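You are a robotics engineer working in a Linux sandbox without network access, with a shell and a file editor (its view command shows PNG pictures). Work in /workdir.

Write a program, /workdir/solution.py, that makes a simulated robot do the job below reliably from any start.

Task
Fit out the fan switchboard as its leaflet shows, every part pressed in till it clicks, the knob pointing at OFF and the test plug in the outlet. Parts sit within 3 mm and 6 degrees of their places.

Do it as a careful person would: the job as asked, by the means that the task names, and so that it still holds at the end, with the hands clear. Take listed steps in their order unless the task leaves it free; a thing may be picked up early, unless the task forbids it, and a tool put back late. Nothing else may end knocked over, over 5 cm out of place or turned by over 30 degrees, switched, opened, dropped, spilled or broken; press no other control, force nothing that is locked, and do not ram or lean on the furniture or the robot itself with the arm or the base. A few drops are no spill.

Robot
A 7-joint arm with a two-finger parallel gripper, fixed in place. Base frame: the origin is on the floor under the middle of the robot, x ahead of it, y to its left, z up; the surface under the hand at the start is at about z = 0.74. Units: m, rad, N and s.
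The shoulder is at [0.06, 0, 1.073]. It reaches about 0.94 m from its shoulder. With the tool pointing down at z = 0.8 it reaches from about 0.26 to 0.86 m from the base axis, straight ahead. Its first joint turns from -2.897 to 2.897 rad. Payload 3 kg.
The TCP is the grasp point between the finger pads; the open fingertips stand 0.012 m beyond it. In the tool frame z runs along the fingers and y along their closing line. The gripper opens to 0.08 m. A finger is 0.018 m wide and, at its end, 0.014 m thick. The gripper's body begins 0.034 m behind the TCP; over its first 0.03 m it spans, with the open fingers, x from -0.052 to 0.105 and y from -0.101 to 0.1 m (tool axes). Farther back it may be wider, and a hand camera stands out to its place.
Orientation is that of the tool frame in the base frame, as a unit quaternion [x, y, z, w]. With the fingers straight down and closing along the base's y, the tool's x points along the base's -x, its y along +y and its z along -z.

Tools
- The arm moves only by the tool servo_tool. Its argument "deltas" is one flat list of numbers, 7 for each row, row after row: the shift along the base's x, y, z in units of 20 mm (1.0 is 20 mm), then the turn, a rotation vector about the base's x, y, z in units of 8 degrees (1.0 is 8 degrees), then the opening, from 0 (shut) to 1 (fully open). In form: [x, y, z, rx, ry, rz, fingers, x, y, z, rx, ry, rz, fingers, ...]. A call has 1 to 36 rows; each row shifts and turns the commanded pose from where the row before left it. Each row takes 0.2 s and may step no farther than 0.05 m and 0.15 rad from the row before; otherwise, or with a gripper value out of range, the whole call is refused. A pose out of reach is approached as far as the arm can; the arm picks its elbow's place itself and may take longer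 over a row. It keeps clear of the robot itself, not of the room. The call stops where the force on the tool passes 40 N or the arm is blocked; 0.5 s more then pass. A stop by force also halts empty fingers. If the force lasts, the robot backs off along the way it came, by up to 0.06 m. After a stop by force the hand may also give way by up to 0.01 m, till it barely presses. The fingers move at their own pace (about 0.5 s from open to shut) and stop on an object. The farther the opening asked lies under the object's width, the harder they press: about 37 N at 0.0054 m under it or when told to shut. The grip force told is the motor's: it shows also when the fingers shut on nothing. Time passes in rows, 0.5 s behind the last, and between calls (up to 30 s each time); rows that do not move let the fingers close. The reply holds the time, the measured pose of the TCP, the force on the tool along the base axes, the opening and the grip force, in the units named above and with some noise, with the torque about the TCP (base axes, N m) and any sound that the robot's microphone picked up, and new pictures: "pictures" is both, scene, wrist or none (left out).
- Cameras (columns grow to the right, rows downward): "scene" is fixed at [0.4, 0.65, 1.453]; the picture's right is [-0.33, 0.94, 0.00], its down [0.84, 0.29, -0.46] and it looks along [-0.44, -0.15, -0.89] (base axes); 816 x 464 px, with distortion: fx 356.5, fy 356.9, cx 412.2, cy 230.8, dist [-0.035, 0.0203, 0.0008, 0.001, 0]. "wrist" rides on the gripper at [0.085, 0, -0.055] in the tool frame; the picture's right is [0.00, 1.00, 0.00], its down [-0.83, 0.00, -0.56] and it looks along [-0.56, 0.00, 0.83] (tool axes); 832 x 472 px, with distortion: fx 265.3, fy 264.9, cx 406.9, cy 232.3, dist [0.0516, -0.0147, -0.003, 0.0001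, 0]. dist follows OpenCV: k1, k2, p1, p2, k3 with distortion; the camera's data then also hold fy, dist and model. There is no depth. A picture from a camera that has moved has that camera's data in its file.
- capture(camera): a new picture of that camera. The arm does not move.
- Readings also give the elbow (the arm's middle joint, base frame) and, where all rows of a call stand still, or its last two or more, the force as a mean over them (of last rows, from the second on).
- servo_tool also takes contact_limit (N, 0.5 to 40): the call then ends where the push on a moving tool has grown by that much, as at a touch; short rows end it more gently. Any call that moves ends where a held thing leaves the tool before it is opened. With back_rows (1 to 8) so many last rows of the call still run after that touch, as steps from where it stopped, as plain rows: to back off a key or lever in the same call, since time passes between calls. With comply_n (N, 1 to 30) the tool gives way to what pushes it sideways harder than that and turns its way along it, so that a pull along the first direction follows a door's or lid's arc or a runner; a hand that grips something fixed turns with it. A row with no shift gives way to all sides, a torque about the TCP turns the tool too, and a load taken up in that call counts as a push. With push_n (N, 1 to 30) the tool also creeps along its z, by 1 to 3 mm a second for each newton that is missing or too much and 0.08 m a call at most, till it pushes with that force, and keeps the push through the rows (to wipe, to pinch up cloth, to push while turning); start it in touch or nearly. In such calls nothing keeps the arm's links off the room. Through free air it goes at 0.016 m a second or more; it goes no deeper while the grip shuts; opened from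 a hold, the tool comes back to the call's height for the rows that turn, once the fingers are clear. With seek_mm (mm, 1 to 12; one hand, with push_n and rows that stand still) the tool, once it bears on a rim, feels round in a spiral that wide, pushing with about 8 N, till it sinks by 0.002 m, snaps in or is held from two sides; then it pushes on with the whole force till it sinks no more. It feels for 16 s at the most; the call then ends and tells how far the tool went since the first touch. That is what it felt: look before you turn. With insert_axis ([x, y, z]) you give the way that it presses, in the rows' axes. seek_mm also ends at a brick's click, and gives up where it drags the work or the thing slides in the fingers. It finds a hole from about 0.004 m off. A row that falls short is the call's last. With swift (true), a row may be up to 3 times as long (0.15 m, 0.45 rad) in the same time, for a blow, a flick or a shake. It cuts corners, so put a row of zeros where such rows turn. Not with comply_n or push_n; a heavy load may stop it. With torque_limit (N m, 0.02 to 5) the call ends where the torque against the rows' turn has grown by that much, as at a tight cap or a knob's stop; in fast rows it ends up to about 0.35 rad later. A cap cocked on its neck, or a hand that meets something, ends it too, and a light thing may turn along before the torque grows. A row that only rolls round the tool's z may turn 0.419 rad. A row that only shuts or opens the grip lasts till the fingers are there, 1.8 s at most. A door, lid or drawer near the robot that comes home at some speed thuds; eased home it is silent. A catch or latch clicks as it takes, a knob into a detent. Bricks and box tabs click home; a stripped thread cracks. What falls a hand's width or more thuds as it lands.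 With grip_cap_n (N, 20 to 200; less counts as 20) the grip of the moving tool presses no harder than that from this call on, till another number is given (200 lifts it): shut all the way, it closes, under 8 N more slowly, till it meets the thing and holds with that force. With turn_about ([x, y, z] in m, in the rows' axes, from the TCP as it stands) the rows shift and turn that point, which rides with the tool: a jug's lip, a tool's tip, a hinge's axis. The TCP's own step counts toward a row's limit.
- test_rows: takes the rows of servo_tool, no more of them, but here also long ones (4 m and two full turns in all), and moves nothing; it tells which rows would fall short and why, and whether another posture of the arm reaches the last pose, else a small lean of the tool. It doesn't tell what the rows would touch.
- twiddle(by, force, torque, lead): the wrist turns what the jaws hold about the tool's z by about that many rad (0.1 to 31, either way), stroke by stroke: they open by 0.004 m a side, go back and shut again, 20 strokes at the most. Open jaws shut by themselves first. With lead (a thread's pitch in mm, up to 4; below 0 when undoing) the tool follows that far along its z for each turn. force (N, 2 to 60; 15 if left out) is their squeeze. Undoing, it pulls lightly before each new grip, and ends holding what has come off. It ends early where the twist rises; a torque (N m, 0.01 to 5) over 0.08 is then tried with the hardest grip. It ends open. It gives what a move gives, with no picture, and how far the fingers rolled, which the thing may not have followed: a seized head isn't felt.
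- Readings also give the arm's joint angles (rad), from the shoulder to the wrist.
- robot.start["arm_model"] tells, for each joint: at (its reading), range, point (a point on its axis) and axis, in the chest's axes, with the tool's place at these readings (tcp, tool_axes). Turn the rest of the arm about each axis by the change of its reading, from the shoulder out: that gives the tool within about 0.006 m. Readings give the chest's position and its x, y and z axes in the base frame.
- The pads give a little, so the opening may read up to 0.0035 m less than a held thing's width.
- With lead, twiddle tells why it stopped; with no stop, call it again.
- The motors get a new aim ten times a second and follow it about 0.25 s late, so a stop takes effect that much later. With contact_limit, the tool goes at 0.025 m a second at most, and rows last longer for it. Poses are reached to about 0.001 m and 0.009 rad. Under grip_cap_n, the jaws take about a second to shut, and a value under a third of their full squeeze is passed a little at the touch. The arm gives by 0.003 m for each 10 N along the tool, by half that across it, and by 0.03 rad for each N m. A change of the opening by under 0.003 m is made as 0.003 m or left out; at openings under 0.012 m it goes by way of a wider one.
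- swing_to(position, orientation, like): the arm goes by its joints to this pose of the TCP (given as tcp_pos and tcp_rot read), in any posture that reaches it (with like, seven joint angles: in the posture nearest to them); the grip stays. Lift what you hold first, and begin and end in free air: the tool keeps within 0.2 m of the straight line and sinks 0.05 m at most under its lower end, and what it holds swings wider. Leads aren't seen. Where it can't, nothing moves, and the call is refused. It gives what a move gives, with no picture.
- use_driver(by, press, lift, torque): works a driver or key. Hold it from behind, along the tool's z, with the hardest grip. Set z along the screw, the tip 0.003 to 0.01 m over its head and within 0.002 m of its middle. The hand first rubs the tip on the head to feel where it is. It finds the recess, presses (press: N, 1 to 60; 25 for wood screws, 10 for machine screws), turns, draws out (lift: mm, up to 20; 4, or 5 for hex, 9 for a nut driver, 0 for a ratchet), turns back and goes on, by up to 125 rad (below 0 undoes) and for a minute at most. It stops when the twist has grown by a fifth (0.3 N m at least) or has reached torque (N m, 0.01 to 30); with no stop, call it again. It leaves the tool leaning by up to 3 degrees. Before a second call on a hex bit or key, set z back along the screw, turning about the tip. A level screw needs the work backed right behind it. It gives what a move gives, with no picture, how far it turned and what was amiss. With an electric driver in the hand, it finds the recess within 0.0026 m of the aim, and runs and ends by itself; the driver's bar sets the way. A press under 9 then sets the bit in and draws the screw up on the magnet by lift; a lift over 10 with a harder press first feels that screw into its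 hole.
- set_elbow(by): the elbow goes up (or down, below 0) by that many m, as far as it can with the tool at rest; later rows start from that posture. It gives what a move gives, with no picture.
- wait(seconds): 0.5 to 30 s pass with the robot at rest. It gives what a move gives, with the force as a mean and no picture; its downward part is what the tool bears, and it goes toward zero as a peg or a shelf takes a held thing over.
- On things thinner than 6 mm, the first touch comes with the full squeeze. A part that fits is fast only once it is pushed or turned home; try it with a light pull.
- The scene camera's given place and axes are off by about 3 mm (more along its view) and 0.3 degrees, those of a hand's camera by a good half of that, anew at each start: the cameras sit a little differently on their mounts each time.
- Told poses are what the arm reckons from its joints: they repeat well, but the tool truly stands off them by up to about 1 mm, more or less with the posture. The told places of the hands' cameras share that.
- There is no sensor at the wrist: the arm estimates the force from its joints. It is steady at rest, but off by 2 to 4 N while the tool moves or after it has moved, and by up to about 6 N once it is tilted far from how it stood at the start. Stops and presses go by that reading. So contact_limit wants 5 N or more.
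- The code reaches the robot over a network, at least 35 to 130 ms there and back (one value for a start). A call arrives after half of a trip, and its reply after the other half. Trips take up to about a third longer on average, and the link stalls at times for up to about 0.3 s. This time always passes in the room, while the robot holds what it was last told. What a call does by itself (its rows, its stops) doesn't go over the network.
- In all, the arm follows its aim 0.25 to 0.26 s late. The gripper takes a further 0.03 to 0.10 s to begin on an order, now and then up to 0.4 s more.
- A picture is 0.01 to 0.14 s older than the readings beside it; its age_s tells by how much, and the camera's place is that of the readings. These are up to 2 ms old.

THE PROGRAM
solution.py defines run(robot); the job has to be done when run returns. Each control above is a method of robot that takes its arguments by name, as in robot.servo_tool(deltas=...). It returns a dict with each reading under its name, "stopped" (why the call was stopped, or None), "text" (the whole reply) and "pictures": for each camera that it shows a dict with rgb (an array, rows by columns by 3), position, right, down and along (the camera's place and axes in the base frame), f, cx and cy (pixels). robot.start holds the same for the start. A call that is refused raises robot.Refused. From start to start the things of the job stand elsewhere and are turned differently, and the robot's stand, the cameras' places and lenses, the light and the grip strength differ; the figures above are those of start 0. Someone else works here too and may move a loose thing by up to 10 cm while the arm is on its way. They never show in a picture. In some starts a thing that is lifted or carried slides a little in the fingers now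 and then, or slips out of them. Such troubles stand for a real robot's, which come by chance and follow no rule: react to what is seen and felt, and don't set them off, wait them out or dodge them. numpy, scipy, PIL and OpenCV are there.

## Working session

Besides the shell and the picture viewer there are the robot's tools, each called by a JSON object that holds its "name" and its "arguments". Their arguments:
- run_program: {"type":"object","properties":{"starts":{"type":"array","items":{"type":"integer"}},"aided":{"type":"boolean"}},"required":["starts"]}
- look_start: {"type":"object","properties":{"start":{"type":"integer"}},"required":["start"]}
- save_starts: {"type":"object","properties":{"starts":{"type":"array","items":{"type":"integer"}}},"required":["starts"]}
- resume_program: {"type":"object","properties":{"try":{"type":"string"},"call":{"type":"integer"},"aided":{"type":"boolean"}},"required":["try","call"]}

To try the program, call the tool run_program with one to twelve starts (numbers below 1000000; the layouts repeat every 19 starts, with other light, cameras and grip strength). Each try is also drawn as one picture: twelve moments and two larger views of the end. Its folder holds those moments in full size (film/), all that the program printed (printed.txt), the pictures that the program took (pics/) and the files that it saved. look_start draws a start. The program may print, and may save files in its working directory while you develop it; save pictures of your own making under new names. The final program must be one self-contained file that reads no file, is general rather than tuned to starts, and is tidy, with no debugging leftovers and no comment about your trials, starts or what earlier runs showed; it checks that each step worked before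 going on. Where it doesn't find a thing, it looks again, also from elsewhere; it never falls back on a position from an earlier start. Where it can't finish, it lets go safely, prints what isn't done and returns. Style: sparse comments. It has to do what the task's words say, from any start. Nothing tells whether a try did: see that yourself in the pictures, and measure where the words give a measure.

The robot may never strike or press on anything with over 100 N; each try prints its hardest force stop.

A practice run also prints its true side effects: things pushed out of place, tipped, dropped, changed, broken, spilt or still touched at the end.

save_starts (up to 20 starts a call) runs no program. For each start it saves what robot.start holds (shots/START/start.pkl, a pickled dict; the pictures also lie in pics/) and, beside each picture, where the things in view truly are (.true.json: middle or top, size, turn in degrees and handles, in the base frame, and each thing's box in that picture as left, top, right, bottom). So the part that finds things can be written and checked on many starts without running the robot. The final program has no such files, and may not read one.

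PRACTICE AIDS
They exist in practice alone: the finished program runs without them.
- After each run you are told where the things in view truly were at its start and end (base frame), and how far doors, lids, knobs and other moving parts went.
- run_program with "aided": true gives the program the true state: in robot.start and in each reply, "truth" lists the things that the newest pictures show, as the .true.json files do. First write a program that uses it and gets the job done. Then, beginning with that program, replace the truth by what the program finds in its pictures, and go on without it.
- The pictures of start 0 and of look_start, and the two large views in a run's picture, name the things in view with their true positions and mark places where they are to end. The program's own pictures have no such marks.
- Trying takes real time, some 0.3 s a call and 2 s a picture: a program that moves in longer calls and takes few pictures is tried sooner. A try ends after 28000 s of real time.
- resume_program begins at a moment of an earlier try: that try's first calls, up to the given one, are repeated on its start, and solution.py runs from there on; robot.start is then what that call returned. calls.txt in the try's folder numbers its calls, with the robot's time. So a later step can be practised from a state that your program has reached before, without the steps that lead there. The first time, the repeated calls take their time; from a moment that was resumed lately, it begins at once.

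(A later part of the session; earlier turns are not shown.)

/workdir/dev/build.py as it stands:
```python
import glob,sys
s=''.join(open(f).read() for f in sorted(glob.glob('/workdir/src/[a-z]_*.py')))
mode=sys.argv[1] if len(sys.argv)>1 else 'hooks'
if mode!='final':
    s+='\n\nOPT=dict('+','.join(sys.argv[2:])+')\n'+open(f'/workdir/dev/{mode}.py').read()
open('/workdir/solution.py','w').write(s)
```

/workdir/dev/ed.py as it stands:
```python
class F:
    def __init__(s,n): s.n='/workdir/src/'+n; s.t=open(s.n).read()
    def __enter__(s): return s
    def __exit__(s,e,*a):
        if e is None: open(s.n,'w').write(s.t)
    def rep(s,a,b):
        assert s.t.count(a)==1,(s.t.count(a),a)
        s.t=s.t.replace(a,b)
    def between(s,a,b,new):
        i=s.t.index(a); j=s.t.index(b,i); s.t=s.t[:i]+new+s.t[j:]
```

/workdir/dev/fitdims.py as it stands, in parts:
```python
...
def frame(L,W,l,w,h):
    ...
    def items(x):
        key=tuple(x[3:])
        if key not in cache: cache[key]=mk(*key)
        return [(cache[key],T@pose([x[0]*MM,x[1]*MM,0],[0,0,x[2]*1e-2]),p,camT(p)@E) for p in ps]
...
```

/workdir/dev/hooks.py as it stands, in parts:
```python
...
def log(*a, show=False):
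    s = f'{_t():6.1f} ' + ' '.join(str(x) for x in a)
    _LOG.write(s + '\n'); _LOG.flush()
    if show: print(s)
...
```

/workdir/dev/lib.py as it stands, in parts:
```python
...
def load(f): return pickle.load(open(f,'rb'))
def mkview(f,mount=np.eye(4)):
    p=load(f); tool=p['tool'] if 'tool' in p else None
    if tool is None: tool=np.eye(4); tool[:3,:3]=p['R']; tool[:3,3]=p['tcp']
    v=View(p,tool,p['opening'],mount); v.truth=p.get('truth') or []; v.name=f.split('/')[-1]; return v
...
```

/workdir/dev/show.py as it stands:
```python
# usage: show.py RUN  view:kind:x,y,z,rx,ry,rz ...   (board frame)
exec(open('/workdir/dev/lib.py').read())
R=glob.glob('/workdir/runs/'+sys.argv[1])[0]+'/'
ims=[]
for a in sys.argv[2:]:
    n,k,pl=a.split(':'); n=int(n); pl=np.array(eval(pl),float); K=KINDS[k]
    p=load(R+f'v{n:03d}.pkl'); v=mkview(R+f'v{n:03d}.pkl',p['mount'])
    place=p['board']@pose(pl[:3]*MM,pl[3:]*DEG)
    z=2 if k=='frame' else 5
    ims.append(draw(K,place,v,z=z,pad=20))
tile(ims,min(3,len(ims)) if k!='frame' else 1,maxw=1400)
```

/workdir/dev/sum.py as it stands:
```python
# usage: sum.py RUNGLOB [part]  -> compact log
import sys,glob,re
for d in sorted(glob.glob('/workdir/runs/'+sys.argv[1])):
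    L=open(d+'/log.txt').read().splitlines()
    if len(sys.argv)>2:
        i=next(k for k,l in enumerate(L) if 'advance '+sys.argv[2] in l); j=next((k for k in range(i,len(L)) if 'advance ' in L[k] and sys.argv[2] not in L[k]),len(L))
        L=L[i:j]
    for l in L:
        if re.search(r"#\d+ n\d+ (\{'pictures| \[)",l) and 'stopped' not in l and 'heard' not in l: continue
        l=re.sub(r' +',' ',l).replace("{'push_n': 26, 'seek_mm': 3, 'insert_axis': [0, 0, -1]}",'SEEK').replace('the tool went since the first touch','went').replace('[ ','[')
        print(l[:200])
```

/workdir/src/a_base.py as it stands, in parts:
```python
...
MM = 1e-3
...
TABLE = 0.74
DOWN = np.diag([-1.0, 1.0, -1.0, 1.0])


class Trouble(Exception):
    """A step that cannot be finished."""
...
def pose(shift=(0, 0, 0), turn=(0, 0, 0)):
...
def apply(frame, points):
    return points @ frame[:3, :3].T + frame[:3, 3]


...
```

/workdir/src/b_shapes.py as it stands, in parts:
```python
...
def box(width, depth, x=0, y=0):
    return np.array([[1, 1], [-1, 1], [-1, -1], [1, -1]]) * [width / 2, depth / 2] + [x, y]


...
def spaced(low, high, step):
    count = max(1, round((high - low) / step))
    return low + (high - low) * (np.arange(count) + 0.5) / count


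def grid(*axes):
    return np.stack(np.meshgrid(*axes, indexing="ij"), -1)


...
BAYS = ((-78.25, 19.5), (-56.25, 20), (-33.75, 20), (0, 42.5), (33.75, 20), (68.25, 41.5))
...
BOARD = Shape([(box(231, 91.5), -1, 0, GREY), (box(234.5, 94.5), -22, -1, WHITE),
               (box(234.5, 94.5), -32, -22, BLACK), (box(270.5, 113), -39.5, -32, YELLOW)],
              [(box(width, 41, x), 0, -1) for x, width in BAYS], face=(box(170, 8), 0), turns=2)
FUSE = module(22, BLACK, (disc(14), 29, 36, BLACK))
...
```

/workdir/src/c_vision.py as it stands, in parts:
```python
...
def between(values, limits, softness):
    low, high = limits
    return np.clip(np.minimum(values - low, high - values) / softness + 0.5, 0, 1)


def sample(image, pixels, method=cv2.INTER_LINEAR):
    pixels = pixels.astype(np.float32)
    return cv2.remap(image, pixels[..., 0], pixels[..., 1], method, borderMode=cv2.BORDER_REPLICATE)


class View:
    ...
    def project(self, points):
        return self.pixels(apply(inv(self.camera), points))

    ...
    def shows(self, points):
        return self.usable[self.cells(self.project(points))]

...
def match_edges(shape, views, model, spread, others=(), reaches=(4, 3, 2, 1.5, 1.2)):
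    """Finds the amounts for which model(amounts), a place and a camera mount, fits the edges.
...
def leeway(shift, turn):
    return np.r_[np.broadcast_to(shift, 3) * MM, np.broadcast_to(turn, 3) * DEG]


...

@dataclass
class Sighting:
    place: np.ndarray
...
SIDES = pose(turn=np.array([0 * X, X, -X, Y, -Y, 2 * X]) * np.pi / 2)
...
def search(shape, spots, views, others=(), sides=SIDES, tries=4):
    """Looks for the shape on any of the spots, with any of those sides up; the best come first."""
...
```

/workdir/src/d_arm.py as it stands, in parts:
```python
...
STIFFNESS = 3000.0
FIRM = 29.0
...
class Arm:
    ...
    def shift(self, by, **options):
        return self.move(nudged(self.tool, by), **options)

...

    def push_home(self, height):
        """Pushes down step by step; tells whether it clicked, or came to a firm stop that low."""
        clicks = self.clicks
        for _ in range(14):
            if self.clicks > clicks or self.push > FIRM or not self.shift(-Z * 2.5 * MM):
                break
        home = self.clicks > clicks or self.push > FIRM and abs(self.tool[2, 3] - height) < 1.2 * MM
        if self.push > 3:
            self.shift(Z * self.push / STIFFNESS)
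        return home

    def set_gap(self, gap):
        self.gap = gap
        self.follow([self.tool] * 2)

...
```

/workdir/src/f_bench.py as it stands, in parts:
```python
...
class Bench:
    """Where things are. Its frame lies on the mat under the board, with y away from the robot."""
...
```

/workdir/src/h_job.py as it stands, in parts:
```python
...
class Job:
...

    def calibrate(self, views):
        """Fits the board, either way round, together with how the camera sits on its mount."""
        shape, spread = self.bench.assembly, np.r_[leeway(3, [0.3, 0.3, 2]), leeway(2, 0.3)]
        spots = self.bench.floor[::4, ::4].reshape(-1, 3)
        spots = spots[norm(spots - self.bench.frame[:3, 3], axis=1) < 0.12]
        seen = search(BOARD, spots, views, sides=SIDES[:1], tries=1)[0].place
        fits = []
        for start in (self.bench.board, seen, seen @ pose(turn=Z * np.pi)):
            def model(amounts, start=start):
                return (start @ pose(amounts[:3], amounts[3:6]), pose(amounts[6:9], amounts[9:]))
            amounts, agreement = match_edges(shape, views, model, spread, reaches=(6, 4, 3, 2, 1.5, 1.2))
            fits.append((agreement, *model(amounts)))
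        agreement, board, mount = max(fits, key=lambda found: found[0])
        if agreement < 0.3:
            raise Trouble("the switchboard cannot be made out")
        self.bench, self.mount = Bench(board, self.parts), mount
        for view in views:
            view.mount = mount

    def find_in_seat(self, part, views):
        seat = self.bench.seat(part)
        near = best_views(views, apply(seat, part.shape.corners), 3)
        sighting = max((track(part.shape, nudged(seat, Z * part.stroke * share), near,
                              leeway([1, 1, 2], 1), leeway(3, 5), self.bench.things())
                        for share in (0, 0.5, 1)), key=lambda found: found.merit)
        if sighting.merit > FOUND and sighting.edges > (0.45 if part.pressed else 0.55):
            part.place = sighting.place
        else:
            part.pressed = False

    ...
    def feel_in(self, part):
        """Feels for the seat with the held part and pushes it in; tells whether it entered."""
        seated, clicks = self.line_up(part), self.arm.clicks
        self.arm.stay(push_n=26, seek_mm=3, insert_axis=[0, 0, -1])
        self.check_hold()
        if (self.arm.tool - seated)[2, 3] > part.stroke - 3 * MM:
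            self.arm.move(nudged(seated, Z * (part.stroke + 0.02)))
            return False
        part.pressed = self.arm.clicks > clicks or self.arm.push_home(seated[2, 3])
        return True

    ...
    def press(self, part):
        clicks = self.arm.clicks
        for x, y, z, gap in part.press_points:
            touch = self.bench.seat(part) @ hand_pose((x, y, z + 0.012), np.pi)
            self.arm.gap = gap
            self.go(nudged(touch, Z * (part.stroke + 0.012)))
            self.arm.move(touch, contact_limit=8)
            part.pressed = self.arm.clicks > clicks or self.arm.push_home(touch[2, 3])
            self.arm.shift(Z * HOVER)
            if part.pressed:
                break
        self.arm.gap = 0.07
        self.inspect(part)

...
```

View /workdir/v/a.png

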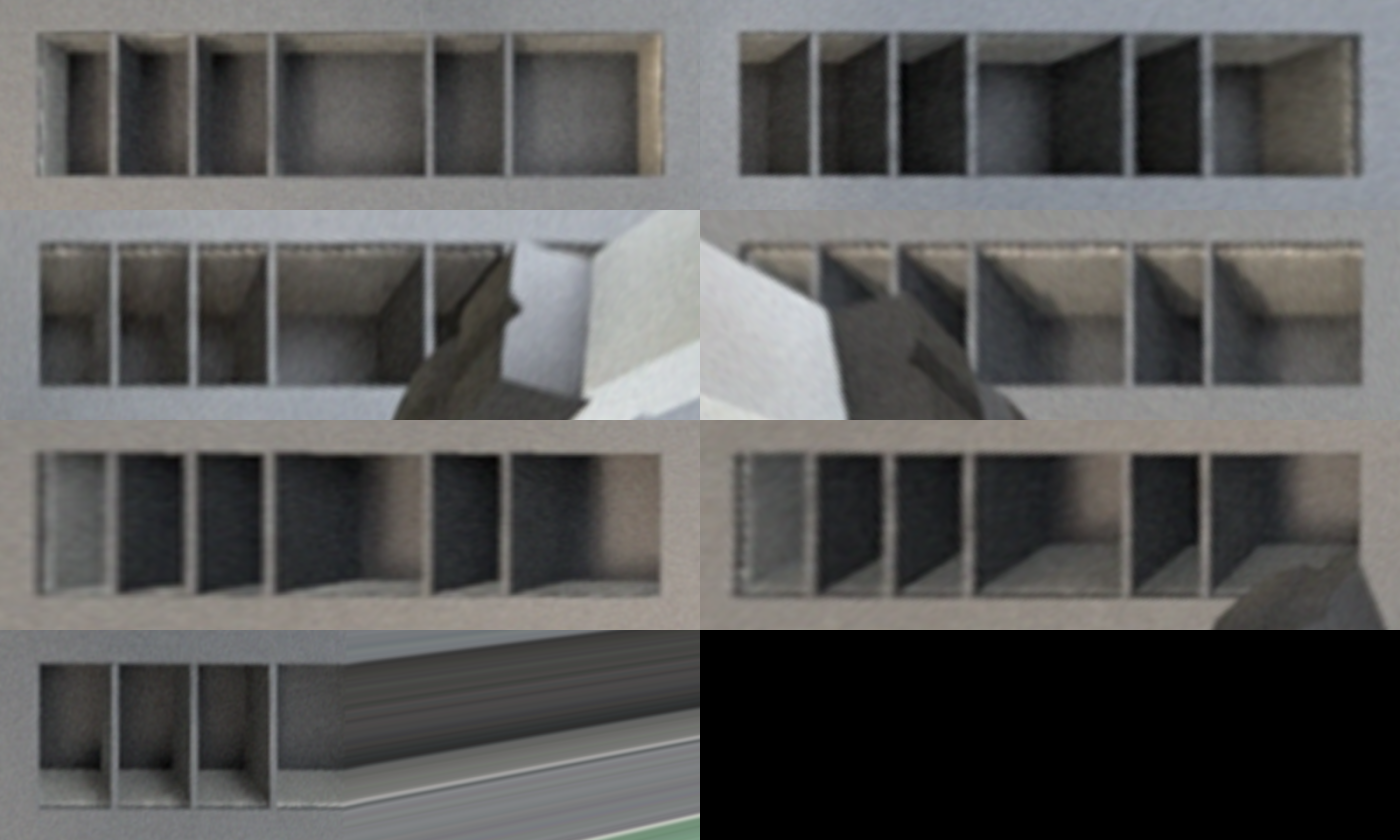

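```bash
cd /workdir && python3 - <<'E'
exec(open('/workdir/dev/ed.py').read())
with F('b_shapes.py') as f:
    f.rep("[(box(width, 41, x), 0, -1) for x, width in BAYS], face=(box(170, 8), 0), turns=2)","[(box(width, 41, x), 0, -1) for x, width in BAYS])")
with F('c_vision.py') as f:
    f.rep('''@dataclass
class Sighting:''','''def end_dividers(board, views):
    """How clearly a divider shows near each end of the empty board; only the fuse's end has one."""
    across = np.add.outer([-67.5, 67.5], [-3.5, 0, 3.5]).ravel()
    points = apply(board, grid(across, spaced(-15, 15, 2), [0])[:, :, 0] * MM)
    ridges = np.zeros(2)
    for view in views:
        green = sample(view.tones[..., 1], view.project(points)).reshape(2, 3, -1)
        seen = view.shows(points).reshape(2, 3, -1).all(1)
        ridges += ((green[:, 1] - np.maximum(green[:, 0], green[:, 2])) * seen).mean(1)
    return ridges


@dataclass
class Sighting:''')
with F('h_job.py') as f:
    f.between('    def calibrate(self, views):','    def find_in_seat','''    def calibrate(self, views):
        """Fits the board together with how the camera sits on its mount."""
        def fit_from(start):
            def model(amounts):
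                return start @ pose(amounts[:3], amounts[3:6]), pose(amounts[6:9], amounts[9:])
            amounts, agreement = match_edges(
                self.bench.assembly, views, model, np.r_[leeway(3, [0.3, 0.3, 2]), leeway(2, 0.3)],
                reaches=(6, 4, 3, 2, 1.5, 1.2))
            return agreement, *model(amounts)

        spots = self.bench.floor[::4, ::4].reshape(-1, 3)
        spots = spots[norm(spots - self.bench.frame[:3, 3], axis=1) < 0.12]
        seen = search(BOARD, spots, views, sides=SIDES[:1], tries=1)[0].place
        if seen[:3, 0] @ self.bench.board[:3, 0] < 0:
            seen = seen @ HALF_TURN
        agreement, board, self.mount = max(fit_from(self.bench.board), fit_from(seen),
                                           key=lambda found: found[0])
        if agreement < 0.3:
            raise Trouble("the switchboard cannot be made out")
        for view in views:
            view.mount = self.mount
        if not self.parts[0].offered and end_dividers(board, views).argmax():
            board = fit_from(board @ HALF_TURN)[1]
        self.bench = Bench(board, self.parts)

''')
    f.rep("self.arm.clicks > clicks or self.arm.push_home(seated[2, 3])","self.arm.push_until_click(clicks)")
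    f.rep("self.arm.clicks > clicks or self.arm.push_home(touch[2, 3])","self.arm.push_until_click(clicks)")
with F('d_arm.py') as f:
    f.between('    def push_home','    def set_gap','''    def push_until_click(self, clicks):
        """Pushes down step by step, firmly at most; tells whether more clicks have been heard."""
        for _ in range(14):
            if self.clicks > clicks or self.push > FIRM or not self.shift(-Z * 2.5 * MM):
                break
        if self.push > 3:
            self.shift(Z * self.push / STIFFNESS)
        return self.clicks > clicks

''')
with F('a_base.py') as f:
    f.rep("DOWN = np.diag([-1.0, 1.0, -1.0, 1.0])\n","DOWN = np.diag([-1.0, 1.0, -1.0, 1.0])\nHALF_TURN = np.diag([-1.0, -1.0, 1.0, 1.0])\n")
E
cat > dev/tflip.py <<'E'
exec(open('/workdir/dev/lib.py').read())
L=load('/workdir/dev/label.pkl')
for n in range(19):
    b,m,_=L[n]; print(n,end_dividers(b,[mkview(f,m) for f in sorted(glob.glob(f'/workdir/data/{n}/s*.pkl'))]),end='; ')
for d in sorted(glob.glob('/workdir/runs/01[78]*')):
    p=load(d+'/v009.pkl'); b=p['board']
    print(d[-10:],end_dividers(b,[mkview(d+f'/v{i:03d}.pkl',p['mount']) for i in range(2,9)]),end='; ')
E
OMP_NUM_THREADS=1 python3 dev/tflip.py; echo; grep -h "force on the tool passed" runs/018*/log.txt | cut -c1-200;  python3 dev/sum.py 018_start2 | grep -B8 -A22 TROUBLE
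```

```text
0 [237.99 -34.31]; 1 [252.22 -20.71]; 2 [248.51 -24.07]; 3 [246.94 -19.23]; 4 [291.64 -21.  ]; 5 [243.54 -39.35]; 6 [232.94 -22.33]; 7 [168.94 -23.79]; 8 [291.54 -22.84]; 9 [284.87 -31.74]; 10 [267.26 -43.22]; 11 [301.57 -47.21]; 12 [272.51 -17.69]; 13 [176.68 -25.31]; 14 [284.09 -24.91]; 15 [262.88 -27.17]; 16 [169.34 -49.9 ]; 17 [277.03 -28.72]; 18 [246.09 -19.82]; 017_start0 [214.04 -30.06]; 017_start3 [240.67 -21.27]; 018_start1 [232.83 -19.21]; 018_start2 [162.08 -17.99]; 018_start4 [217.42 -18.91]; 018_start5 [-45.47 189.41]; 
 123.1    #57 n2 {'push_n': 26, 'seek_mm': 3, 'insert_axis': [0, 0, -1]} [-57.7  -0.7  13.5 179.9   0.2  -1.1] miss [-0.2 -0.2 20.7  0.  -0.1 -0. ] F [1.3, 1.2, 0.5] op 44.0 ['the tool went since the 
 124.0    #58 n1  [-57.7  -0.9  13.5 179.9   0.2  -1.1] miss [-0.   0.1 -0.   0.  -0.  -0. ] F [-0.1, 0.5, -0.4] op 49.1 ['stopped in row 1: the force on the tool passed its limit at ']
 200.6    #96 n1  [  0.1   0.3  25.4 179.9  -0.1   0.1] miss [-0.5 -0.9 -3.  -0.1  0.1 -0. ] F [0.5, 0.5, 2.8] op 37.8 ['stopped in row 1: the force on the tool passed its limit at ']
 183.8    #82 n2 {'push_n': 26, 'seek_mm': 3, 'insert_axis': [0, 0, -1]} [-57.6   1.1  13.9 179.7   0.7  -0.1] miss [-0.6  0.9 21.3 -0.4  0.  -0.5] F [-0.6, -1.6, 3.5] op 44.1 ['the tool went since th
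 318.2    #148 n1  [ 103.8    0.7   24.7  127.  -127.    -0.2] miss [ 0.1 -0.5  0.1 -0.2  0.2 -0.3] F [0.4, -0.2, 2.9] op 35.3 ['stopped in row 1: the force on the tool passed its limit at ']
 295.0    #168 n2 {'push_n': 26, 'seek_mm': 3, 'insert_axis': [0, 0, -1]} [-54.9  -1.1  14.4   1.  179.9  -0. ] miss [-0.8 -0.3 19.2 -0.3  0.3  0. ] F [-3.4, 0.5, 3.3] op 44.2 ['the tool went since th
 299.2    #173 n1  [ -54.7   -1.2   14.4   -0.5 -180.    -0.1] miss [-0.1  0.  -2.5  0.1  0.1 -0.1] F [-4.3, -1.3, 3.8] op 44.2 ['stopped in row 1: the force on the tool passed its limit at ']
 227.5 advance outlet (call 111)
 227.5 take outlet (call 111)
 227.5 plan outlet grip [0. 0. -33. -0. -0. -180.] gap 52 rest None 0.1s
 232.1 view 28
 232.1 track [-212.4 -135.1 -39. -0.4 0.1 -93.8] moved [-0.8 -0.1 -0.1 0.1 0.3 0.1] e0.95 c0.87 m0.95
 235.1 #115 n4 {'contact_limit': 8} [-212.6 -134.8 -6.3 122.8 -131.3 0.4] miss [-0.1 0.3 0.3 0.1 0.1 0. ] F [1.2, 0.5, 0.1] op 52.1 
 238.0 insert outlet (call 117)
 239.6 #118 n16 [-140.4 -99.4 66. 147.6 -102.6 -0. ] miss [-207.9 99.5 -13.4 -0.5 0.1 69.6] F [1.7, 0.2, -2.7] op 0.0 ['stopped in row 6: the held thing left the tool; the commande']
 239.6 TROUBLE the arm was stopped on its way
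 239.6 free_hand (call 118)
 239.6 advance outlet (call 118)
 239.6 survey (call 118)
 243.3 view 29
 247.9 view 30
 251.8 view 31
 255.4 view 32
 259.7 view 33
 262.5 view 34
 267.7 view 35
 267.7 board [247.5 481.9 778.7] mount [-2.3 1.3 3.5 0.1 0.1 -0.1]
 267.7 outlet [-166.6 -109.8 -39.8 -0.4 0.4 -86.5]
 267.7 cover frame [-63. 125.8 -39.5 -0.1 0. 2.4]
 267.7 knob [-209.6 33.5 -39.8 0.9 2.4 2.1]
 267.7 test plug [104.8 177.3 -39.6 0.2 -0.4 2.1]
 267.7 take outlet (call 139)
 267.7 plan outlet grip [0. 0. -33. 0. 0. 0.] gap 58 rest None 0.0s
 284.3 view 36
 284.3 track [-166.5 -109.9 -39.8 -0.4 0.1 -86.5] moved [0.1 0. 0. 0.1 -0.2 0. ] e0.86 c0.90 m0.83
 287.1 #143 n4 {'contact_limit': 8} [-166.6 -110.2 -6.1 123.3 130.9 -0.2] miss [-0.5 -0.3 -0.7 -0. -0.1 0.1] F [1.2, 1.2, -1.7] op 58.1 
 290.0 insert outlet (call 145)
 299.1 line_up outlet (call 147)
```

```bash
cd /workdir && grep -n -B6 -A3 "#148 n1" runs/018_start4/log.txt runs/018_start2/log.txt | grep -A3 -B6 "passed its" | cut -c1-250; grep -B8 -A3 "#96 n1" runs/018_start1/log.txt | cut -c1-220;  grep -n "^148\|^ *148\|^ *58\b" runs/018_start*/calls.txt | cut -c1-400 | head
```

```text
runs/018_start4/log.txt-266- 314.8    #145 n2 {'pictures': 'wrist'} [ 104.1    0.5   47.8 -127.5  126.9   -0. ] miss [-0.2  0.5  0.1  0.1  0.1 -0. ] F [0.8, -0.4, -0.3] op 26.2 
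runs/018_start4/log.txt-267- 314.8   view 38
runs/018_start4/log.txt-268- 314.8   track [ 0.2 -0.4 31.6  0.1 -0.3  0.4] moved [ 0.2 -0.4  0.5  0.1 -0.2  0.1] e0.73 c0.92 m0.00
runs/018_start4/log.txt-269- 314.8   track [ 0.2 -0.4 31.6  0.1 -0.3  0.4] moved [ 0.2 -0.4  0.3  0.1 -0.3  0.1] e0.73 c0.92 m0.00
runs/018_start4/log.txt-270- 316.5    #146 n4  [ 104.2    0.1   29.4  126.8 -127.5   -0.1] miss [ 0.4 -0.6  0.3  0.  -0.   0.3] F [0.6, -0.3, 2.6] op 26.2 
runs/018_start4/log.txt-271- 317.4    #147 n1 {'contact_limit': 6} [ 103.3    0.7   24.8  126.9 -127.4   -0.1] miss [-0.2  0.3 -1.1  0.  -0.   0.2] F [0.6, 0.2, 3.0] op 26.2 
runs/018_start4/log.txt:272: 318.2    #148 n1  [ 103.8    0.7   24.7  127.  -127.    -0.2] miss [ 0.1 -0.5  0.1 -0.2  0.2 -0.3] F [0.4, -0.2, 2.9] op 35.3 ['stopped in row 1: the force on the tool passed its limit at ']
runs/018_start4/log.txt-273- 319.6    #149 n4  [ 103.4    0.7   69.9  127.1 -127.    -0.2] miss [ 0.1  0.5 -0.2  0.  -0.1 -0. ] F [0.6, -0.5, -1.2] op 31.3 
runs/018_start4/log.txt-274- 319.6 inspect cover frame (call 149)
runs/018_start4/log.txt-275- 320.6    #150 n2 {'pictures': 'wrist'} [ 103.4    0.9   69.7  127.  -127.    -0.2] miss [-0.1 -0.   0.2 -0.   0.1  0. ] F [0.6, -0.2, -1.2] op 31.3 
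runs/018_start1/calls.txt:58:58 124.0 s servo_tool
runs/018_start1/calls.txt:148:148 302.7 s servo_tool
runs/018_start2/calls.txt:58:58 121.8 s servo_tool
runs/018_start2/calls.txt:148:148 300.1 s servo_tool
runs/018_start4/calls.txt:58:58 137.5 s servo_tool
runs/018_start4/calls.txt:148:148 318.2 s servo_tool
runs/018_start5/calls.txt:58:58 120.4 s servo_tool
runs/018_start5/calls.txt:148:148 256.7 s test_rows
```

```bash
cd /workdir && python3 dev/build.py hooks && cat > dev/ins.py <<'E'
# usage: ins.py RUNGLOB -> one line per part: what it took
import sys,glob,re
for d in sorted(glob.glob('/workdir/runs/'+sys.argv[1])):
    cur=None; out={}
    for l in open(d+'/log.txt'):
        m=re.match(r'\s*[\d.]+ advance (.*) \(',l)
        if m: cur=m.group(1); out.setdefault(cur,'')
        if cur is None: continue
        for k,c in ((' survey (','S'),(' take ','t'),(' plan ','.'),(' set_down','R'),(' line_up','L'),(' press ','P'),(' ease_frame','E'),('TROUBLE','!'),('force on the tool passed','F'),('heard: snap','*'),('heard: thud','~'),('left the tool','v')):
            if k in l: out[cur]+=c
        if 'push_n' in l and 'snap' not in l: out[cur]+='?'
    print(d.split('/')[-1],' '.join(f"{k.split()[-1][:4]}:{v}" for k,v in out.items()))
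E
python3 dev/ins.py '01[78]*'
```

```text
017_start0 fuse:St.Rt.L* lamp:t.L* swit:t.L* swit:t.Rt.L* regu:t.L* outl:t.L* fram:t.LP* knob:t.L* plug:t.Rt..R!St.Rt..Rt..L*
017_start3 fuse:St.!St.L* lamp:t.L?F* swit:t.L?* swit:t.L* regu:t.L* outl:t.L* fram:t.LEP* knob:t.L* plug:t..L*
018_start1 fuse:St.L* lamp:t.Rt.LF*F swit:t.L* swit:t.L* regu:t.L* outl:t.L?* fram:t.LP* knob:t.L* plug:t.Rt.L*
018_start2 fuse:St.L* lamp:t.L* swit:t.L* swit:t.L* regu:t.L*PFt.L* outl:t.v!St.L* fram:t.LP* knob:t.L* plug:t.Rt.L*
018_start4 fuse:St.!St.L* lamp:t.Rt.LF* swit:t.L* swit:t.L* regu:t.L* outl:t.L* fram:t.LFP* knob:t.L* plug:t.Rt.L*
018_start5 fuse:St.L?t.Rt.L? lamp:t.L?L?PPPPPt.Rt.LF?FPPPPPP
```

{"name": "run_program", "arguments": {"starts": [5,6,7,8,10,11]}}

```text
start 5: the program ran to its end; ended at 455 s after 297 calls; force stops 1, the hardest at 40 N; side effects: none; picture: runs/019_start5/film.png
truly, at the start (base frame, m): black fuse module middle [0.53, 0.095, 0.758], turned -22.0 degrees; red lamp module middle [0.529, 0.325, 0.755], turned -2.0 degrees; white switch module middle [0.495, 0.177, 0.756], turned 127.0 degrees; grey regulator module middle [0.628, -0.012, 0.759], turned 82.0 degrees; white switch module middle [0.481, 0.351, 0.756], turned 158.0 degrees; white outlet module middle [0.726, 0.373, 0.754], turned -47.0 degrees; cover frame middle [0.764, 0.183, 0.745], turned -88.0 degrees; speed knob middle [0.481, 0.258, 0.749], turned 68.0 degrees; orange test plug middle [0.786, 0.013, 0.762], turned 165.0 degrees; yellow scrap tray middle [0.545, 0.485, 0.752], turned -90.0 degrees
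truly, at the end (base frame, m): black fuse module middle [0.615, 0.244, 0.78], turned 90.0 degrees; red lamp module middle [0.615, 0.221, 0.778], turned 90.0 degrees; white switch module middle [0.615, 0.131, 0.778], turned 90.0 degrees; grey regulator module middle [0.615, 0.165, 0.782], turned -90.0 degrees; white switch module middle [0.615, 0.199, 0.778], turned 90.0 degrees; white outlet module middle [0.615, 0.098, 0.777], turned -90.0 degrees; cover frame middle [0.615, 0.165, 0.785], turned 90.0 degrees; speed knob middle [0.615, 0.165, 0.8], turned -93.0 degrees; orange test plug middle [0.786, 0.013, 0.762], turned 165.0 degrees; switchboard leaflet middle [0.943, 0.159, 0.873], turned -93.0 degrees; yellow scrap tray middle [0.545, 0.485, 0.752], turned -90.0 degrees; cracked impeller middle [0.72, 0.493, 0.756], turned -90.0 degrees; red t-shirt middle [0.612, -0.208, 0.757], its own corners (two of the hem, then the upper outer ends) [[0.708, -0.267, 0.757], [0.649, -0.122, 0.753], [0.437, -0.155, 0.761], [0.481, -0.247, 0.784]], the middle of its top edge [0.565, -0.248, 0.741], 36% lying open
Stopped: the knob did not click home.
Not fitted: knob, test plug.
 454.9 end {'calls': 297, 'views': 49}

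start 6: the program ran to its end; ended at 446 s after 287 calls; force stops 1, the hardest at 40 N; side effects: none; picture: runs/019_start6/film.png
truly, at the start (base frame, m): black fuse module middle [0.163, 0.317, 0.758], turned 137.0 degrees; red lamp module middle [0.485, 0.499, 0.755], turned 81.0 degrees; white switch module middle [0.228, 0.297, 0.756], turned -5.0 degrees; grey regulator module middle [0.282, 0.25, 0.759], turned -175.0 degrees; white switch module middle [0.142, 0.404, 0.756], turned 57.0 degrees; white outlet module middle [0.042, 0.5, 0.754], turned 125.0 degrees; cover frame middle [0.347, 0.597, 0.745], turned -34.0 degrees; speed knob middle [0.19, 0.673, 0.749], turned -73.0 degrees; orange test plug middle [0.396, 0.376, 0.761], turned 143.0 degrees; yellow scrap tray middle [-0.028, 0.658, 0.752], turned -45.0 degrees
truly, at the end (base frame, m): black fuse module middle [0.192, 0.537, 0.781], turned 135.0 degrees; red lamp module middle [0.208, 0.521, 0.778], turned 135.0 degrees; white switch module middle [0.271, 0.457, 0.778], turned -45.0 degrees; grey regulator module middle [0.248, 0.481, 0.781], turned -45.0 degrees; white switch module middle [0.224, 0.505, 0.778], turned 134.0 degrees; white outlet module middle [0.042, 0.5, 0.754], turned 125.0 degrees; cover frame middle [0.347, 0.597, 0.745], turned -34.0 degrees; speed knob middle [0.19, 0.673, 0.749], turned -73.0 degrees; orange test plug middle [0.396, 0.376, 0.761], turned 143.0 degrees; switchboard leaflet middle [0.48, 0.75, 0.873], turned -46.0 degrees; yellow scrap tray middle [-0.028, 0.658, 0.752], turned -45.0 degrees; cracked impeller middle [0.09, 0.787, 0.756], turned -45.0 degrees; red t-shirt middle [0.509, 0.215, 0.757], its own corners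 (two of the hem, then the upper outer ends) [[0.619, 0.241, 0.757], [0.474, 0.302, 0.753], [0.348, 0.128, 0.761], [0.444, 0.095, 0.784]], the middle of its top edge [0.504, 0.154, 0.741], 36% lying open
 103.8 TROUBLE the lamp is not where it was
Stopped: the regulator did not click home.
Not fitted: regulator, outlet, cover frame, knob, test plug.
 446.2 end {'calls': 287, 'views': 53}

start 7: the program ran to its end; ended at 434 s after 219 calls; force stops 0; side effects: none; picture: runs/019_start7/film.png
truly, at the start (base frame, m): black fuse module middle [0.479, 0.341, 0.758], turned -164.0 degrees; red lamp module middle [0.275, 0.381, 0.755], turned 43.0 degrees; white switch module middle [0.344, 0.353, 0.756], turned -53.0 degrees; grey regulator module middle [0.439, 0.23, 0.759], turned -103.0 degrees; white switch module middle [0.389, 0.289, 0.756], turned -25.0 degrees; white outlet module middle [0.198, 0.477, 0.754], turned -118.0 degrees; cover frame middle [0.412, 0.654, 0.745], turned -50.0 degrees; speed knob middle [0.278, 0.629, 0.749], turned -135.0 degrees; orange test plug middle [0.589, 0.513, 0.763], turned 104.0 degrees; red t-shirt middle [0.651, 0.215, 0.757], its own corners (two of the hem, then the upper outer ends) [[0.76, 0.241, 0.757], [0.616, 0.302, 0.753], [0.489, 0.128, 0.761], [0.585, 0.095, 0.784]], the middle of its top edge [0.646, 0.154, 0.741], 36% lying open
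truly, at the end (base frame, m): black fuse module middle [0.333, 0.537, 0.78], turned -44.0 degrees; red lamp module middle [0.349, 0.521, 0.778], turned 135.0 degrees; white switch module middle [0.413, 0.457, 0.778], turned -45.0 degrees; grey regulator module middle [0.389, 0.481, 0.782], turned -45.0 degrees; white switch module middle [0.365, 0.505, 0.778], turned -45.0 degrees; white outlet module middle [0.437, 0.433, 0.777], turned -45.0 degrees; cover frame middle [0.389, 0.481, 0.785], turned 135.0 degrees; speed knob middle [0.389, 0.481, 0.8], turned -45.0 degrees; orange test plug middle [0.437, 0.434, 0.796], turned -45.0 degrees; switchboard leaflet middle [0.603, 0.733, 0.873], turned -41.0 degrees; red t-shirt middle [0.651, 0.215, 0.757], its own corners (two of the hem, then the upper outer ends) [[0.76, 0.241, 0.757], [0.616, 0.302, 0.753], [0.489, 0.128, 0.761], [0.585, 0.095, 0.784]], the middle of its top edge [0.646, 0.154, 0.741], 36% lying open; yellow scrap tray middle [0.113, 0.658, 0.752], turned -45.0 degrees
All parts have clicked home.
 433.6 end {'calls': 219, 'views': 48}

start 8: the program ran to its end; ended at 421 s after 207 calls; force stops 2, the hardest at 40 N; side effects: none; picture: runs/019_start8/film.png
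truly, at the start (base frame, m): black fuse module middle [0.426, 0.271, 0.758], turned 26.0 degrees; red lamp module middle [0.419, 0.122, 0.755], turned 81.0 degrees; white switch module middle [0.394, 0.191, 0.756], turned 128.0 degrees; grey regulator module middle [0.598, 0.051, 0.759], turned -114.0 degrees; white switch module middle [0.393, 0.434, 0.756], turned -61.0 degrees; white outlet module middle [0.446, 0.361, 0.754], turned 112.0 degrees; cover frame middle [0.712, 0.307, 0.745], turned -97.0 degrees; speed knob middle [0.529, 0.41, 0.749], turned 84.0 degrees; orange test plug middle [0.724, 0.1, 0.763], turned 59.0 degrees; yellow scrap tray middle [0.495, 0.535, 0.752], turned -90.0 degrees
truly, at the end (base frame, m): black fuse module middle [0.565, 0.294, 0.78], turned 90.0 degrees; red lamp module middle [0.565, 0.271, 0.778], turned 90.0 degrees; white switch module middle [0.565, 0.249, 0.778], turned 90.0 degrees; grey regulator module middle [0.565, 0.215, 0.781], turned -90.0 degrees; white switch module middle [0.565, 0.181, 0.778], turned -90.0 degrees; white outlet module middle [0.565, 0.147, 0.777], turned -90.0 degrees; cover frame middle [0.565, 0.215, 0.785], turned 90.0 degrees; speed knob middle [0.565, 0.215, 0.8], turned -91.0 degrees; orange test plug middle [0.566, 0.148, 0.796], turned -90.0 degrees; red t-shirt middle [0.562, -0.158, 0.757], its own corners (two of the hem, then the upper outer ends) [[0.658, -0.217, 0.757], [0.599, -0.072, 0.753], [0.387, -0.105, 0.761], [0.431, -0.197, 0.784]], the middle of its top edge [0.515, -0.198, 0.741], 36% lying open; switchboard leaflet middle [0.911, 0.223, 0.873], turned -87.0 degrees; yellow scrap tray middle [0.495, 0.535, 0.752], turned -90.0 degrees
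  74.2 TROUBLE the hand finds no way to take the lamp
 107.3 TROUBLE the hand finds no way to take the lamp
All parts have clicked home.
 420.8 end {'calls': 207, 'views': 51}

start 10: the program ran to its end; ended at 322 s after 169 calls; force stops 0; side effects: none; picture: runs/019_start10/film.png
truly, at the start (base frame, m): black fuse module middle [0.032, 0.71, 0.758], turned -3.0 degrees; red lamp module middle [0.449, 0.396, 0.755], turned -114.0 degrees; white switch module middle [0.379, 0.441, 0.756], turned -84.0 degrees; grey regulator module middle [0.414, 0.624, 0.759], turned -169.0 degrees; white switch module middle [0.352, 0.393, 0.756], turned -103.0 degrees; white outlet module middle [0.26, 0.433, 0.754], turned -179.0 degrees; cover frame middle [0.194, 0.698, 0.745], turned -4.0 degrees; speed knob middle [0.023, 0.506, 0.749], turned -148.0 degrees; orange test plug middle [0.357, 0.74, 0.762], turned -167.0 degrees; white grille middle [-0.26, 0.485, 0.822], turned 0.0 degrees; yellow scrap tray middle [-0.085, 0.495, 0.752], turned 0.0 degrees; cracked impeller middle [-0.093, 0.67, 0.756], turned 0.0 degrees
truly, at the end (base frame, m): black fuse module middle [0.156, 0.565, 0.78], turned 0.0 degrees; red lamp module middle [0.179, 0.565, 0.778], turned 0.0 degrees; white switch module middle [0.269, 0.565, 0.778], turned 0.0 degrees; grey regulator module middle [0.235, 0.565, 0.782], turned 0.0 degrees; white switch module middle [0.201, 0.565, 0.778], turned 0.0 degrees; white outlet module middle [0.302, 0.565, 0.777], turned 0.0 degrees; cover frame middle [0.235, 0.565, 0.785], turned -180.0 degrees; speed knob middle [0.235, 0.565, 0.8], turned -1.0 degrees; orange test plug middle [0.302, 0.566, 0.796], turned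 0.0 degrees; red t-shirt middle [0.608, 0.562, 0.757], its own corners (two of the hem, then the upper outer ends) [[0.666, 0.658, 0.757], [0.521, 0.599, 0.753], [0.555, 0.387, 0.761], [0.646, 0.431, 0.784]], the middle of its top edge [0.648, 0.516, 0.741], 36% lying open; switchboard leaflet middle [0.188, 0.918, 0.873], turned -4.0 degrees; yellow scrap tray middle [-0.085, 0.495, 0.752], turned 0.0 degrees
All parts have clicked home.
 322.0 end {'calls': 169, 'views': 38}

start 11: the program ran to its end; ended at 286 s after 152 calls; force stops 0; side effects: none; picture: runs/019_start11/film.png
truly, at the start (base frame, m): black fuse module middle [0.557, -0.013, 0.759], turned 176.0 degrees; red lamp module middle [0.308, 0.052, 0.755], turned -164.0 degrees; white switch module middle [0.374, -0.017, 0.756], turned -96.0 degrees; grey regulator module middle [0.33, 0.174, 0.759], turned -44.0 degrees; white switch module middle [0.34, 0.281, 0.756], turned -33.0 degrees; white outlet module middle [0.342, 0.355, 0.754], turned -178.0 degrees; cover frame middle [0.617, 0.242, 0.745], turned -96.0 degrees; speed knob middle [0.464, 0.344, 0.749], turned 72.0 degrees; orange test plug middle [0.65, 0.062, 0.761], turned -146.0 degrees; yellow scrap tray middle [0.395, 0.485, 0.752], turned -90.0 degrees; white grille middle [0.385, 0.66, 0.822], turned -90.0 degrees; red spinner nut middle [0.385, 0.66, 0.815], turned -90.0 degrees
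truly, at the end (base frame, m): black fuse module middle [0.465, 0.244, 0.78], turned -90.0 degrees; red lamp module middle [0.465, 0.221, 0.778], turned -90.0 degrees; white switch module middle [0.465, 0.199, 0.778], turned -90.0 degrees; grey regulator module middle [0.465, 0.165, 0.782], turned -90.0 degrees; white switch module middle [0.465, 0.131, 0.778], turned -90.0 degrees; white outlet module middle [0.465, 0.098, 0.777], turned -90.0 degrees; cover frame middle [0.465, 0.165, 0.785], turned -90.0 degrees; speed knob middle [0.465, 0.165, 0.8], turned -90.0 degrees; orange test plug middle [0.466, 0.097, 0.796], turned -90.0 degrees; red t-shirt middle [0.462, -0.208, 0.757], its own corners (two of the hem, then the upper outer ends) [[0.558, -0.267, 0.757], [0.499, -0.122, 0.753], [0.287, -0.155, 0.761], [0.331, -0.247, 0.784]], the middle of its top edge [0.415, -0.248, 0.741], 36% lying open; switchboard leaflet middle [0.816, 0.219, 0.873], turned -87.0 degrees; yellow scrap tray middle [0.395, 0.485, 0.752], turned -90.0 degrees
All parts have clicked home.
 285.5 end {'calls': 152, 'views': 36}
```

```bash
cd /workdir && python3 dev/ins.py '019*'; python3 dev/sum.py 019_start5 knob 2>/dev/null | head -34; echo; python3 dev/sum.py 019_start6 regulator 2>/dev/null | head -50
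```

```text
019_start10 fuse:St.L* lamp:t.L* swit:t.L* swit:t.L* regu:t.L* outl:t.L* fram:t.LP* knob:t.L* plug:t.Rt.L*
019_start11 fuse:St.L* lamp:t.L* swit:t.L* swit:t.L* regu:t.L* outl:t.L* fram:t.LP* knob:t.L* plug:t.L*
019_start5 fuse:St.L?t.LF* lamp:t.L* swit:t.L* swit:t.L* regu:t.L* outl:t.L* fram:t.LP* knob:t.L*PPPPPPPPPPPPP
019_start6 fuse:St.Rt..L* lamp:t.!St.L* swit:t.L* swit:t.L* regu:t...L?t..Rt.L?*PPPPPPPPPPPF
019_start7 fuse:St.L* lamp:t.L* swit:t.L* swit:t.L* regu:t.L*Pt.L*Pt.L* outl:t.L* fram:t.LEP* knob:t.L* plug:t.Rt.L*
019_start8 fuse:St.L* lamp:tt!Stt!St.LF* swit:t.L* swit:t.LF* regu:t.L?* outl:t.L* fram:t.LEP* knob:t.L** plug:t.L*
 283.9 advance knob (call 145)
 283.9 take knob (call 145)
 283.9 plan knob grip [0. 0. -18. 0. 0. 90.] gap 37 rest None 0.1s
 289.4 view 34
 289.4 track [-93.8 -134.7 -38.4 -0.2 -1.3 158.1] moved [0.4 -0.1 0.6 -4. -1.1 0.6] e0.87 c0.76 m0.91
 292.2 #149 n4 {'contact_limit': 8} [-93.3 -135.1 -21.4 -100. 149. 0.5] miss [-0.1 -0.6 0.9 0.2 0.2 0.3] F [-1.8, 0.1, 1.9] op 37.1 
 294.5 insert knob (call 151)
 300.9 line_up knob (call 152)
 301.8 view 35
 301.8 track [0.1 -2.2 41.6 -0. -0.5 0.3] moved [-0.5 -2.6 0.1 -0. -0. 0.2] e0.71 c0.81 m0.82
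 301.8 track [0.1 -1.8 41.8 -0. -0.4 0.3] moved [-0.6 -2.2 0.3 -0. 0. 0.2] e0.62 c0.81 m0.81
 310.0 #155 n2 SEEK [0.7 2.2 30.4 -126.8 -126.5 0.2] miss [0.1 0.1 13.2 0.6 0.3 -0.3] F [-1.4, 0.6, 2.4] op 23.1 ['went: [-0.0002, -0.0004, -0.0', 'heard: snap', 'stopped in row 2: it sank and bears a
 312.3 inspect knob (call 157)
 313.2 view 36
 313.2 track [0.1 0.1 13.2 -2.1 1.1 0.6] moved [0.1 0.1 2.2 -2.1 1.1 0.6] e0.85 c0.84 m0.91
 313.2 NOT HOME knob click [0.1 0.1 2.2 -2.1 1.1 0.6]
 313.2 advance knob (call 158)
 313.2 press knob (call 158)
 318.7 #160 n1 {'contact_limit': 8} [-0.1 -0.1 43.5 179.6 0.3 0. ] miss [-0.1 0.1 -3.5 -0.4 0. -0.2] F [-2.7, -1.2, 3.7] op 0.0 ['stopped in row 1: the force on the tool changed by as much a']
 324.9 inspect knob (call 168)
 326.3 view 37
 326.3 track [0.6 -0.2 13.4 0.2 1.1 0.1] moved [0.5 -0.3 0.2 2.3 0. -0.4] e0.81 c0.82 m0.89
 326.3 NOT HOME knob no click [0.6 -0.2 2.4 0.2 1.1 0.1]
 326.3 advance knob (call 169)
 326.3 press knob (call 169)
 329.6 #171 n1 {'contact_limit': 8} [0.1 0.4 43.4 179.9 0. -0.1] miss [0.1 -0.4 -3.4 -0.1 -0.1 -0. ] F [-1.5, -0.6, 2.9] op 0.0 ['stopped in row 1: the force on the tool changed by as much a']
 335.1 inspect knob (call 178)
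 336.4 view 38
 336.4 track [0.7 -0.4 14. -0. 2.1 -0.8] moved [0.1 -0.2 0.6 -0.2 1. -0.9] e0.78 c0.83 m0.90
 336.4 NOT HOME knob no click [0.7 -0.4 3. -0. 2.1 -0.8]
 336.4 advance knob (call 179)
 336.4 press knob (call 179)
 339.6 #181 n1 {'contact_limit': 8} [0.1 -0.1 43.2 -179.8 -0. -0.1] miss [0.1 0.1 -3.2 0.2 0.1 -0. ] F [-1.3, -1.4, 3.9] op 0.0 ['stopped in row 1: the force on the tool changed by as much a']
 345.8 inspect knob (call 189)

 220.4 advance regulator (call 114)
 220.4 take regulator (call 114)
 220.4 plan regulator grip [0. 0. -33. -0. -0. -180.] gap 52 rest None 0.0s
 226.0 view 32
 226.0 track [188.7 -138.9 -40.7 -1.2 0.4 49.5] moved [-1.3 0.2 -1.9 0.5 0. 179.3] e0.77 c0.70 m0.27
 226.0 plan regulator grip [0. 0. -33. -0. -0. -180.] gap 58 rest None 0.0s
 232.9 view 33
 232.9 track [186.9 -140.3 -40.6 -0.7 -1.2 -129.7] moved [-2.2 0.4 0.1 -0. 0.4 -179.2] e0.88 c0.87 m0.63
 232.9 plan regulator grip [0. 0. -33. -0. -0. -180.] gap 52 rest None 0.0s
 239.8 view 34
 239.8 track [189. -138.2 -41. -0.7 0.4 49.8] moved [-3. 0.2 -0.4 0.4 0.3 179.5] e0.84 c0.70 m0.25
 246.8 #124 n26 {'contact_limit': 8} [189.3 -137.1 -7. 162.7 75.7 -0.5] miss [0.6 -0.2 -1. -0.2 0.2 -0.1] F [1.0, -0.8, 0.3] op 52.2 
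 249.6 insert regulator (call 126)
 252.4 line_up regulator (call 127)
 253.3 view 35
 253.3 track [-7.5 -0.8 18.2 -11.5 7.9 -87.1] moved [-8.2 -1.2 -2.3 -11.6 7.4 -87.2] e0.39 c0.93 m0.10
 253.3 track [-7.7 1.3 17.8 -8.1 11.3 -90.5] moved [-8.5 1. -2.7 -7.9 11.1 -90.6] e0.42 c0.93 m0.11
 261.6 #130 n2 SEEK [1. -0.5 30.3 -123.9 -117.9 -11.8] miss [-2.8 1.6 7.3 -2.1 -0.7 -0.3] F [1.0, -1.0, 2.2] op 44.2 ['went: [-0.0008, -0.002, -0.00', 'stopped in row 2: it sank and bears again, or is
 269.3 inspect regulator (call 138)
 270.3 view 36
 270.3 track [-0.3 -0.4 -4.8 -2.1 -0.2 -92.1] moved [-1.9 1.1 1.7 -3.6 2.2 -91.2] e0.49 c0.90 m0.30
 270.3 NOT HOME regulator no click [-0.3 -0.4 13.2 -2.1 -0.2 -92.1]
 270.3 advance regulator (call 139)
 270.3 take regulator (call 139)
 270.3 plan regulator grip [0. 0. -33. 0. 0. 90.] gap 58 rest [0. -123.9 -39.4 0. -0. -60. ] 3.7s
 278.8 view 37
 278.8 track [-0.9 3.1 -3.1 6.5 8.8 -92.3] moved [-3.4 -0.8 1.8 -0.4 11.2 -0.3] e0.77 c0.80 m0.59
 278.8 plan regulator grip [0. 0. -33. 0. 0. 90.] gap 58 rest [0. -123.9 -39.4 0. -0. -60. ] 3.5s
 284.7 view 38
 284.7 track [-1.3 3. -3.6 6.6 8.8 -92.1] moved [0.1 -0.4 -0.5 -0. 0.1 0.2] e0.83 c0.81 m0.63
 287.5 #146 n4 {'contact_limit': 8} [-0.5 -1.1 29.5 179.5 -3.6 -2.5] miss [0. -0.1 -0.5 -0.2 0. -0.1] F [0.8, -1.0, -0.4] op 57.2 
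 290.4 set_down (call 148)
 293.7 view 39
 293.7 track [-4.3 -129.4 -18.2 -15. 2.1 -55.5] moved [-2.2 -6.7 -4.7 -13.2 4.3 6.1] e0.36 c0.93 m0.10
 293.7 track [-0.8 -122.8 -13.4 0.4 0.1 -60.3] moved [-1.1 -0.3 0.2 0.2 0.2 0.2] e0.53 c0.91 m0.68
 295.5 #151 n1 {'contact_limit': 6} [0.5 -123.7 -6.7 164.2 43.9 3.7] miss [0.1 0.3 0.2 -0.1 0.1 -0.4] F [2.3, 0.6, 0.9] op 44.4 
 297.8 advance regulator (call 153)
 297.8 take regulator (call 153)
 297.8 plan regulator grip [0. 0. -33. -0. -0. -180.] gap 58 rest None 0.0s
 302.4 view 40
 302.4 track [1.2 -123.3 -40.1 0.1 0.1 -60.1] moved [-0.3 1.3 -0.7 0.1 0.2 -0.5] e0.80 c0.76 m0.57
 305.3 #157 n4 {'contact_limit': 8} [0.8 -123.2 -7.8 -155.8 89.8 0.7] miss [-0.4 0.4 0.7 0.1 -0.4 -0.1] F [1.5, 0.1, 0.1] op 58.4 
 308.1 insert regulator (call 159)
 311.1 line_up regulator (call 160)
 312.1 view 41
 312.1 track [0.4 0.7 20.8 -0.5 -0.2 -0.2] moved [0.2 0.5 0.8 -0. 0. 0.1] e0.49 c0.92 m0.47
 312.1 track [0.3 0.8 20.7 -0.3 -0.2 -0.3] moved [0.1 0.5 0.7 -0.1 0. -0. ] e0.48 c0.92 m0.46
 321.7 #163 n2 SEEK [-1.7 -0.9 15.8 -179.6 0.2 0.4] miss [-1.2 0.5 19.3 0.2 -0.2 -0.1] F [1.1, -0.5, 0.9] op 44.2 ['went: [-0.0003, -0.0002, 0.00', 'stopped in row 2: it sank and bears again, or is he
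 327.9 #170 n1 [-1.6 -0.4 14. 179.9 -0.1 -0.2] miss [0.1 -0.1 0.1 -0.1 0. -0. ] F [0.9, -1.3, -0.3] op 49.2 ['heard: snap']
 329.3 inspect regulator (call 171)
```

```bash
cd /workdir && python3 dev/sum.py 019_start7 regulator 2>/dev/null | grep -v "#" | head -36;  python3 dev/show.py 019_start6 32:regulator:188.7,-138.9,-40.7,-1.2,0.4,49.5 33:regulator:186.9,-140.3,-40.6,-0.7,-1.2,-129.7 35:regulator:0,0,20.5,0,0,0 41:regulator:0.4,0.7,20.8,-0.5,-0.2,-0.2 42:regulator:0,0,-18,0,0,0 36:regulator:-0.3,-0.4,-4.8,-2.1,-0.2,-92.1
```

```text
 148.3 advance regulator (call 77)
 148.3 take regulator (call 77)
 148.3 plan regulator grip [0. 0. -33. -0. -0. -180.] gap 58 rest None 0.1s
 152.2 view 21
 152.2 track [211.4 -141.9 -40.3 -0.7 -0.4 -57.9] moved [-0.9 -0.4 -0.8 0.2 0.1 0.4] e0.83 c0.90 m0.35
 157.9 insert regulator (call 83)
 160.9 line_up regulator (call 84)
 161.8 view 22
 161.8 track [0.7 0.7 20. 0.6 0.2 -180. ] moved [-0.3 -0.8 -0. -0.4 0.1 180. ] e0.74 c0.72 m0.31
 161.8 track [0.7 0.5 20.1 0.6 -0.3 -179.9] moved [-0.2 -0.8 0. 0.4 -0. -179.9] e0.76 c0.72 m0.31
 179.1 inspect regulator (call 89)
 180.1 view 23
 180.1 track [0.2 -0.2 -17.7 0.5 0.2 -179.5] moved [0.2 -0.2 0.3 0.5 0.2 -179.5] e0.93 c0.51 m0.42
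 180.1 NOT HOME regulator click [0.2 -0.2 0.3 0.5 0.2 -179.5]
 180.1 advance regulator (call 90)
 180.1 press regulator (call 90)
 193.2 inspect regulator (call 99)
 194.4 view 24
 194.4 track [-0.6 -0.3 -18.4 -1.8 -0.9 -179.5] moved [0.8 0.1 -0.7 0.7 -1.5 -0. ] e0.90 c0.41 m0.58
 194.4 NOT HOME regulator no click [-0.6 -0.3 -0.4 -1.8 -0.9 -179.5]
 194.4 advance regulator (call 100)
 194.4 take regulator (call 100)
 194.4 plan regulator grip [0. 0. -33. -0. -0. -180.] gap 58 rest None 0.0s
 201.2 view 25
 201.2 track [-0. -0.3 -17.9 0.2 0.5 -179.4] moved [-0.6 0. 0.5 -0.9 1.3 0.1] e0.92 c0.50 m0.41
 206.9 insert regulator (call 106)
 212.6 line_up regulator (call 107)
 213.6 view 26
 213.6 track [-1.4 -0.8 18.5 -0. 0.5 -179.3] moved [-1. -0.3 -1.1 -0.2 0.2 -179.7] e0.70 c0.73 m0.30
 213.6 track [-1.4 -0.9 18.5 0. 0.1 -179.3] moved [-1. -0.3 -1.1 -0.2 0.3 -179.7] e0.64 c0.73 m0.30
 230.0 inspect regulator (call 112)
 230.9 view 27
 230.9 track [0. -0.1 -17.8 -0.6 -0. 179.7] moved [0. -0.1 0.2 -0.6 -0. 179.7] e0.94 c0.49 m0.41
 230.9 NOT HOME regulator click [0. -0.1 0.2 -0.6 -0. 179.7]
 230.9 advance regulator (call 113)
 230.9 press regulator (call 113)
```

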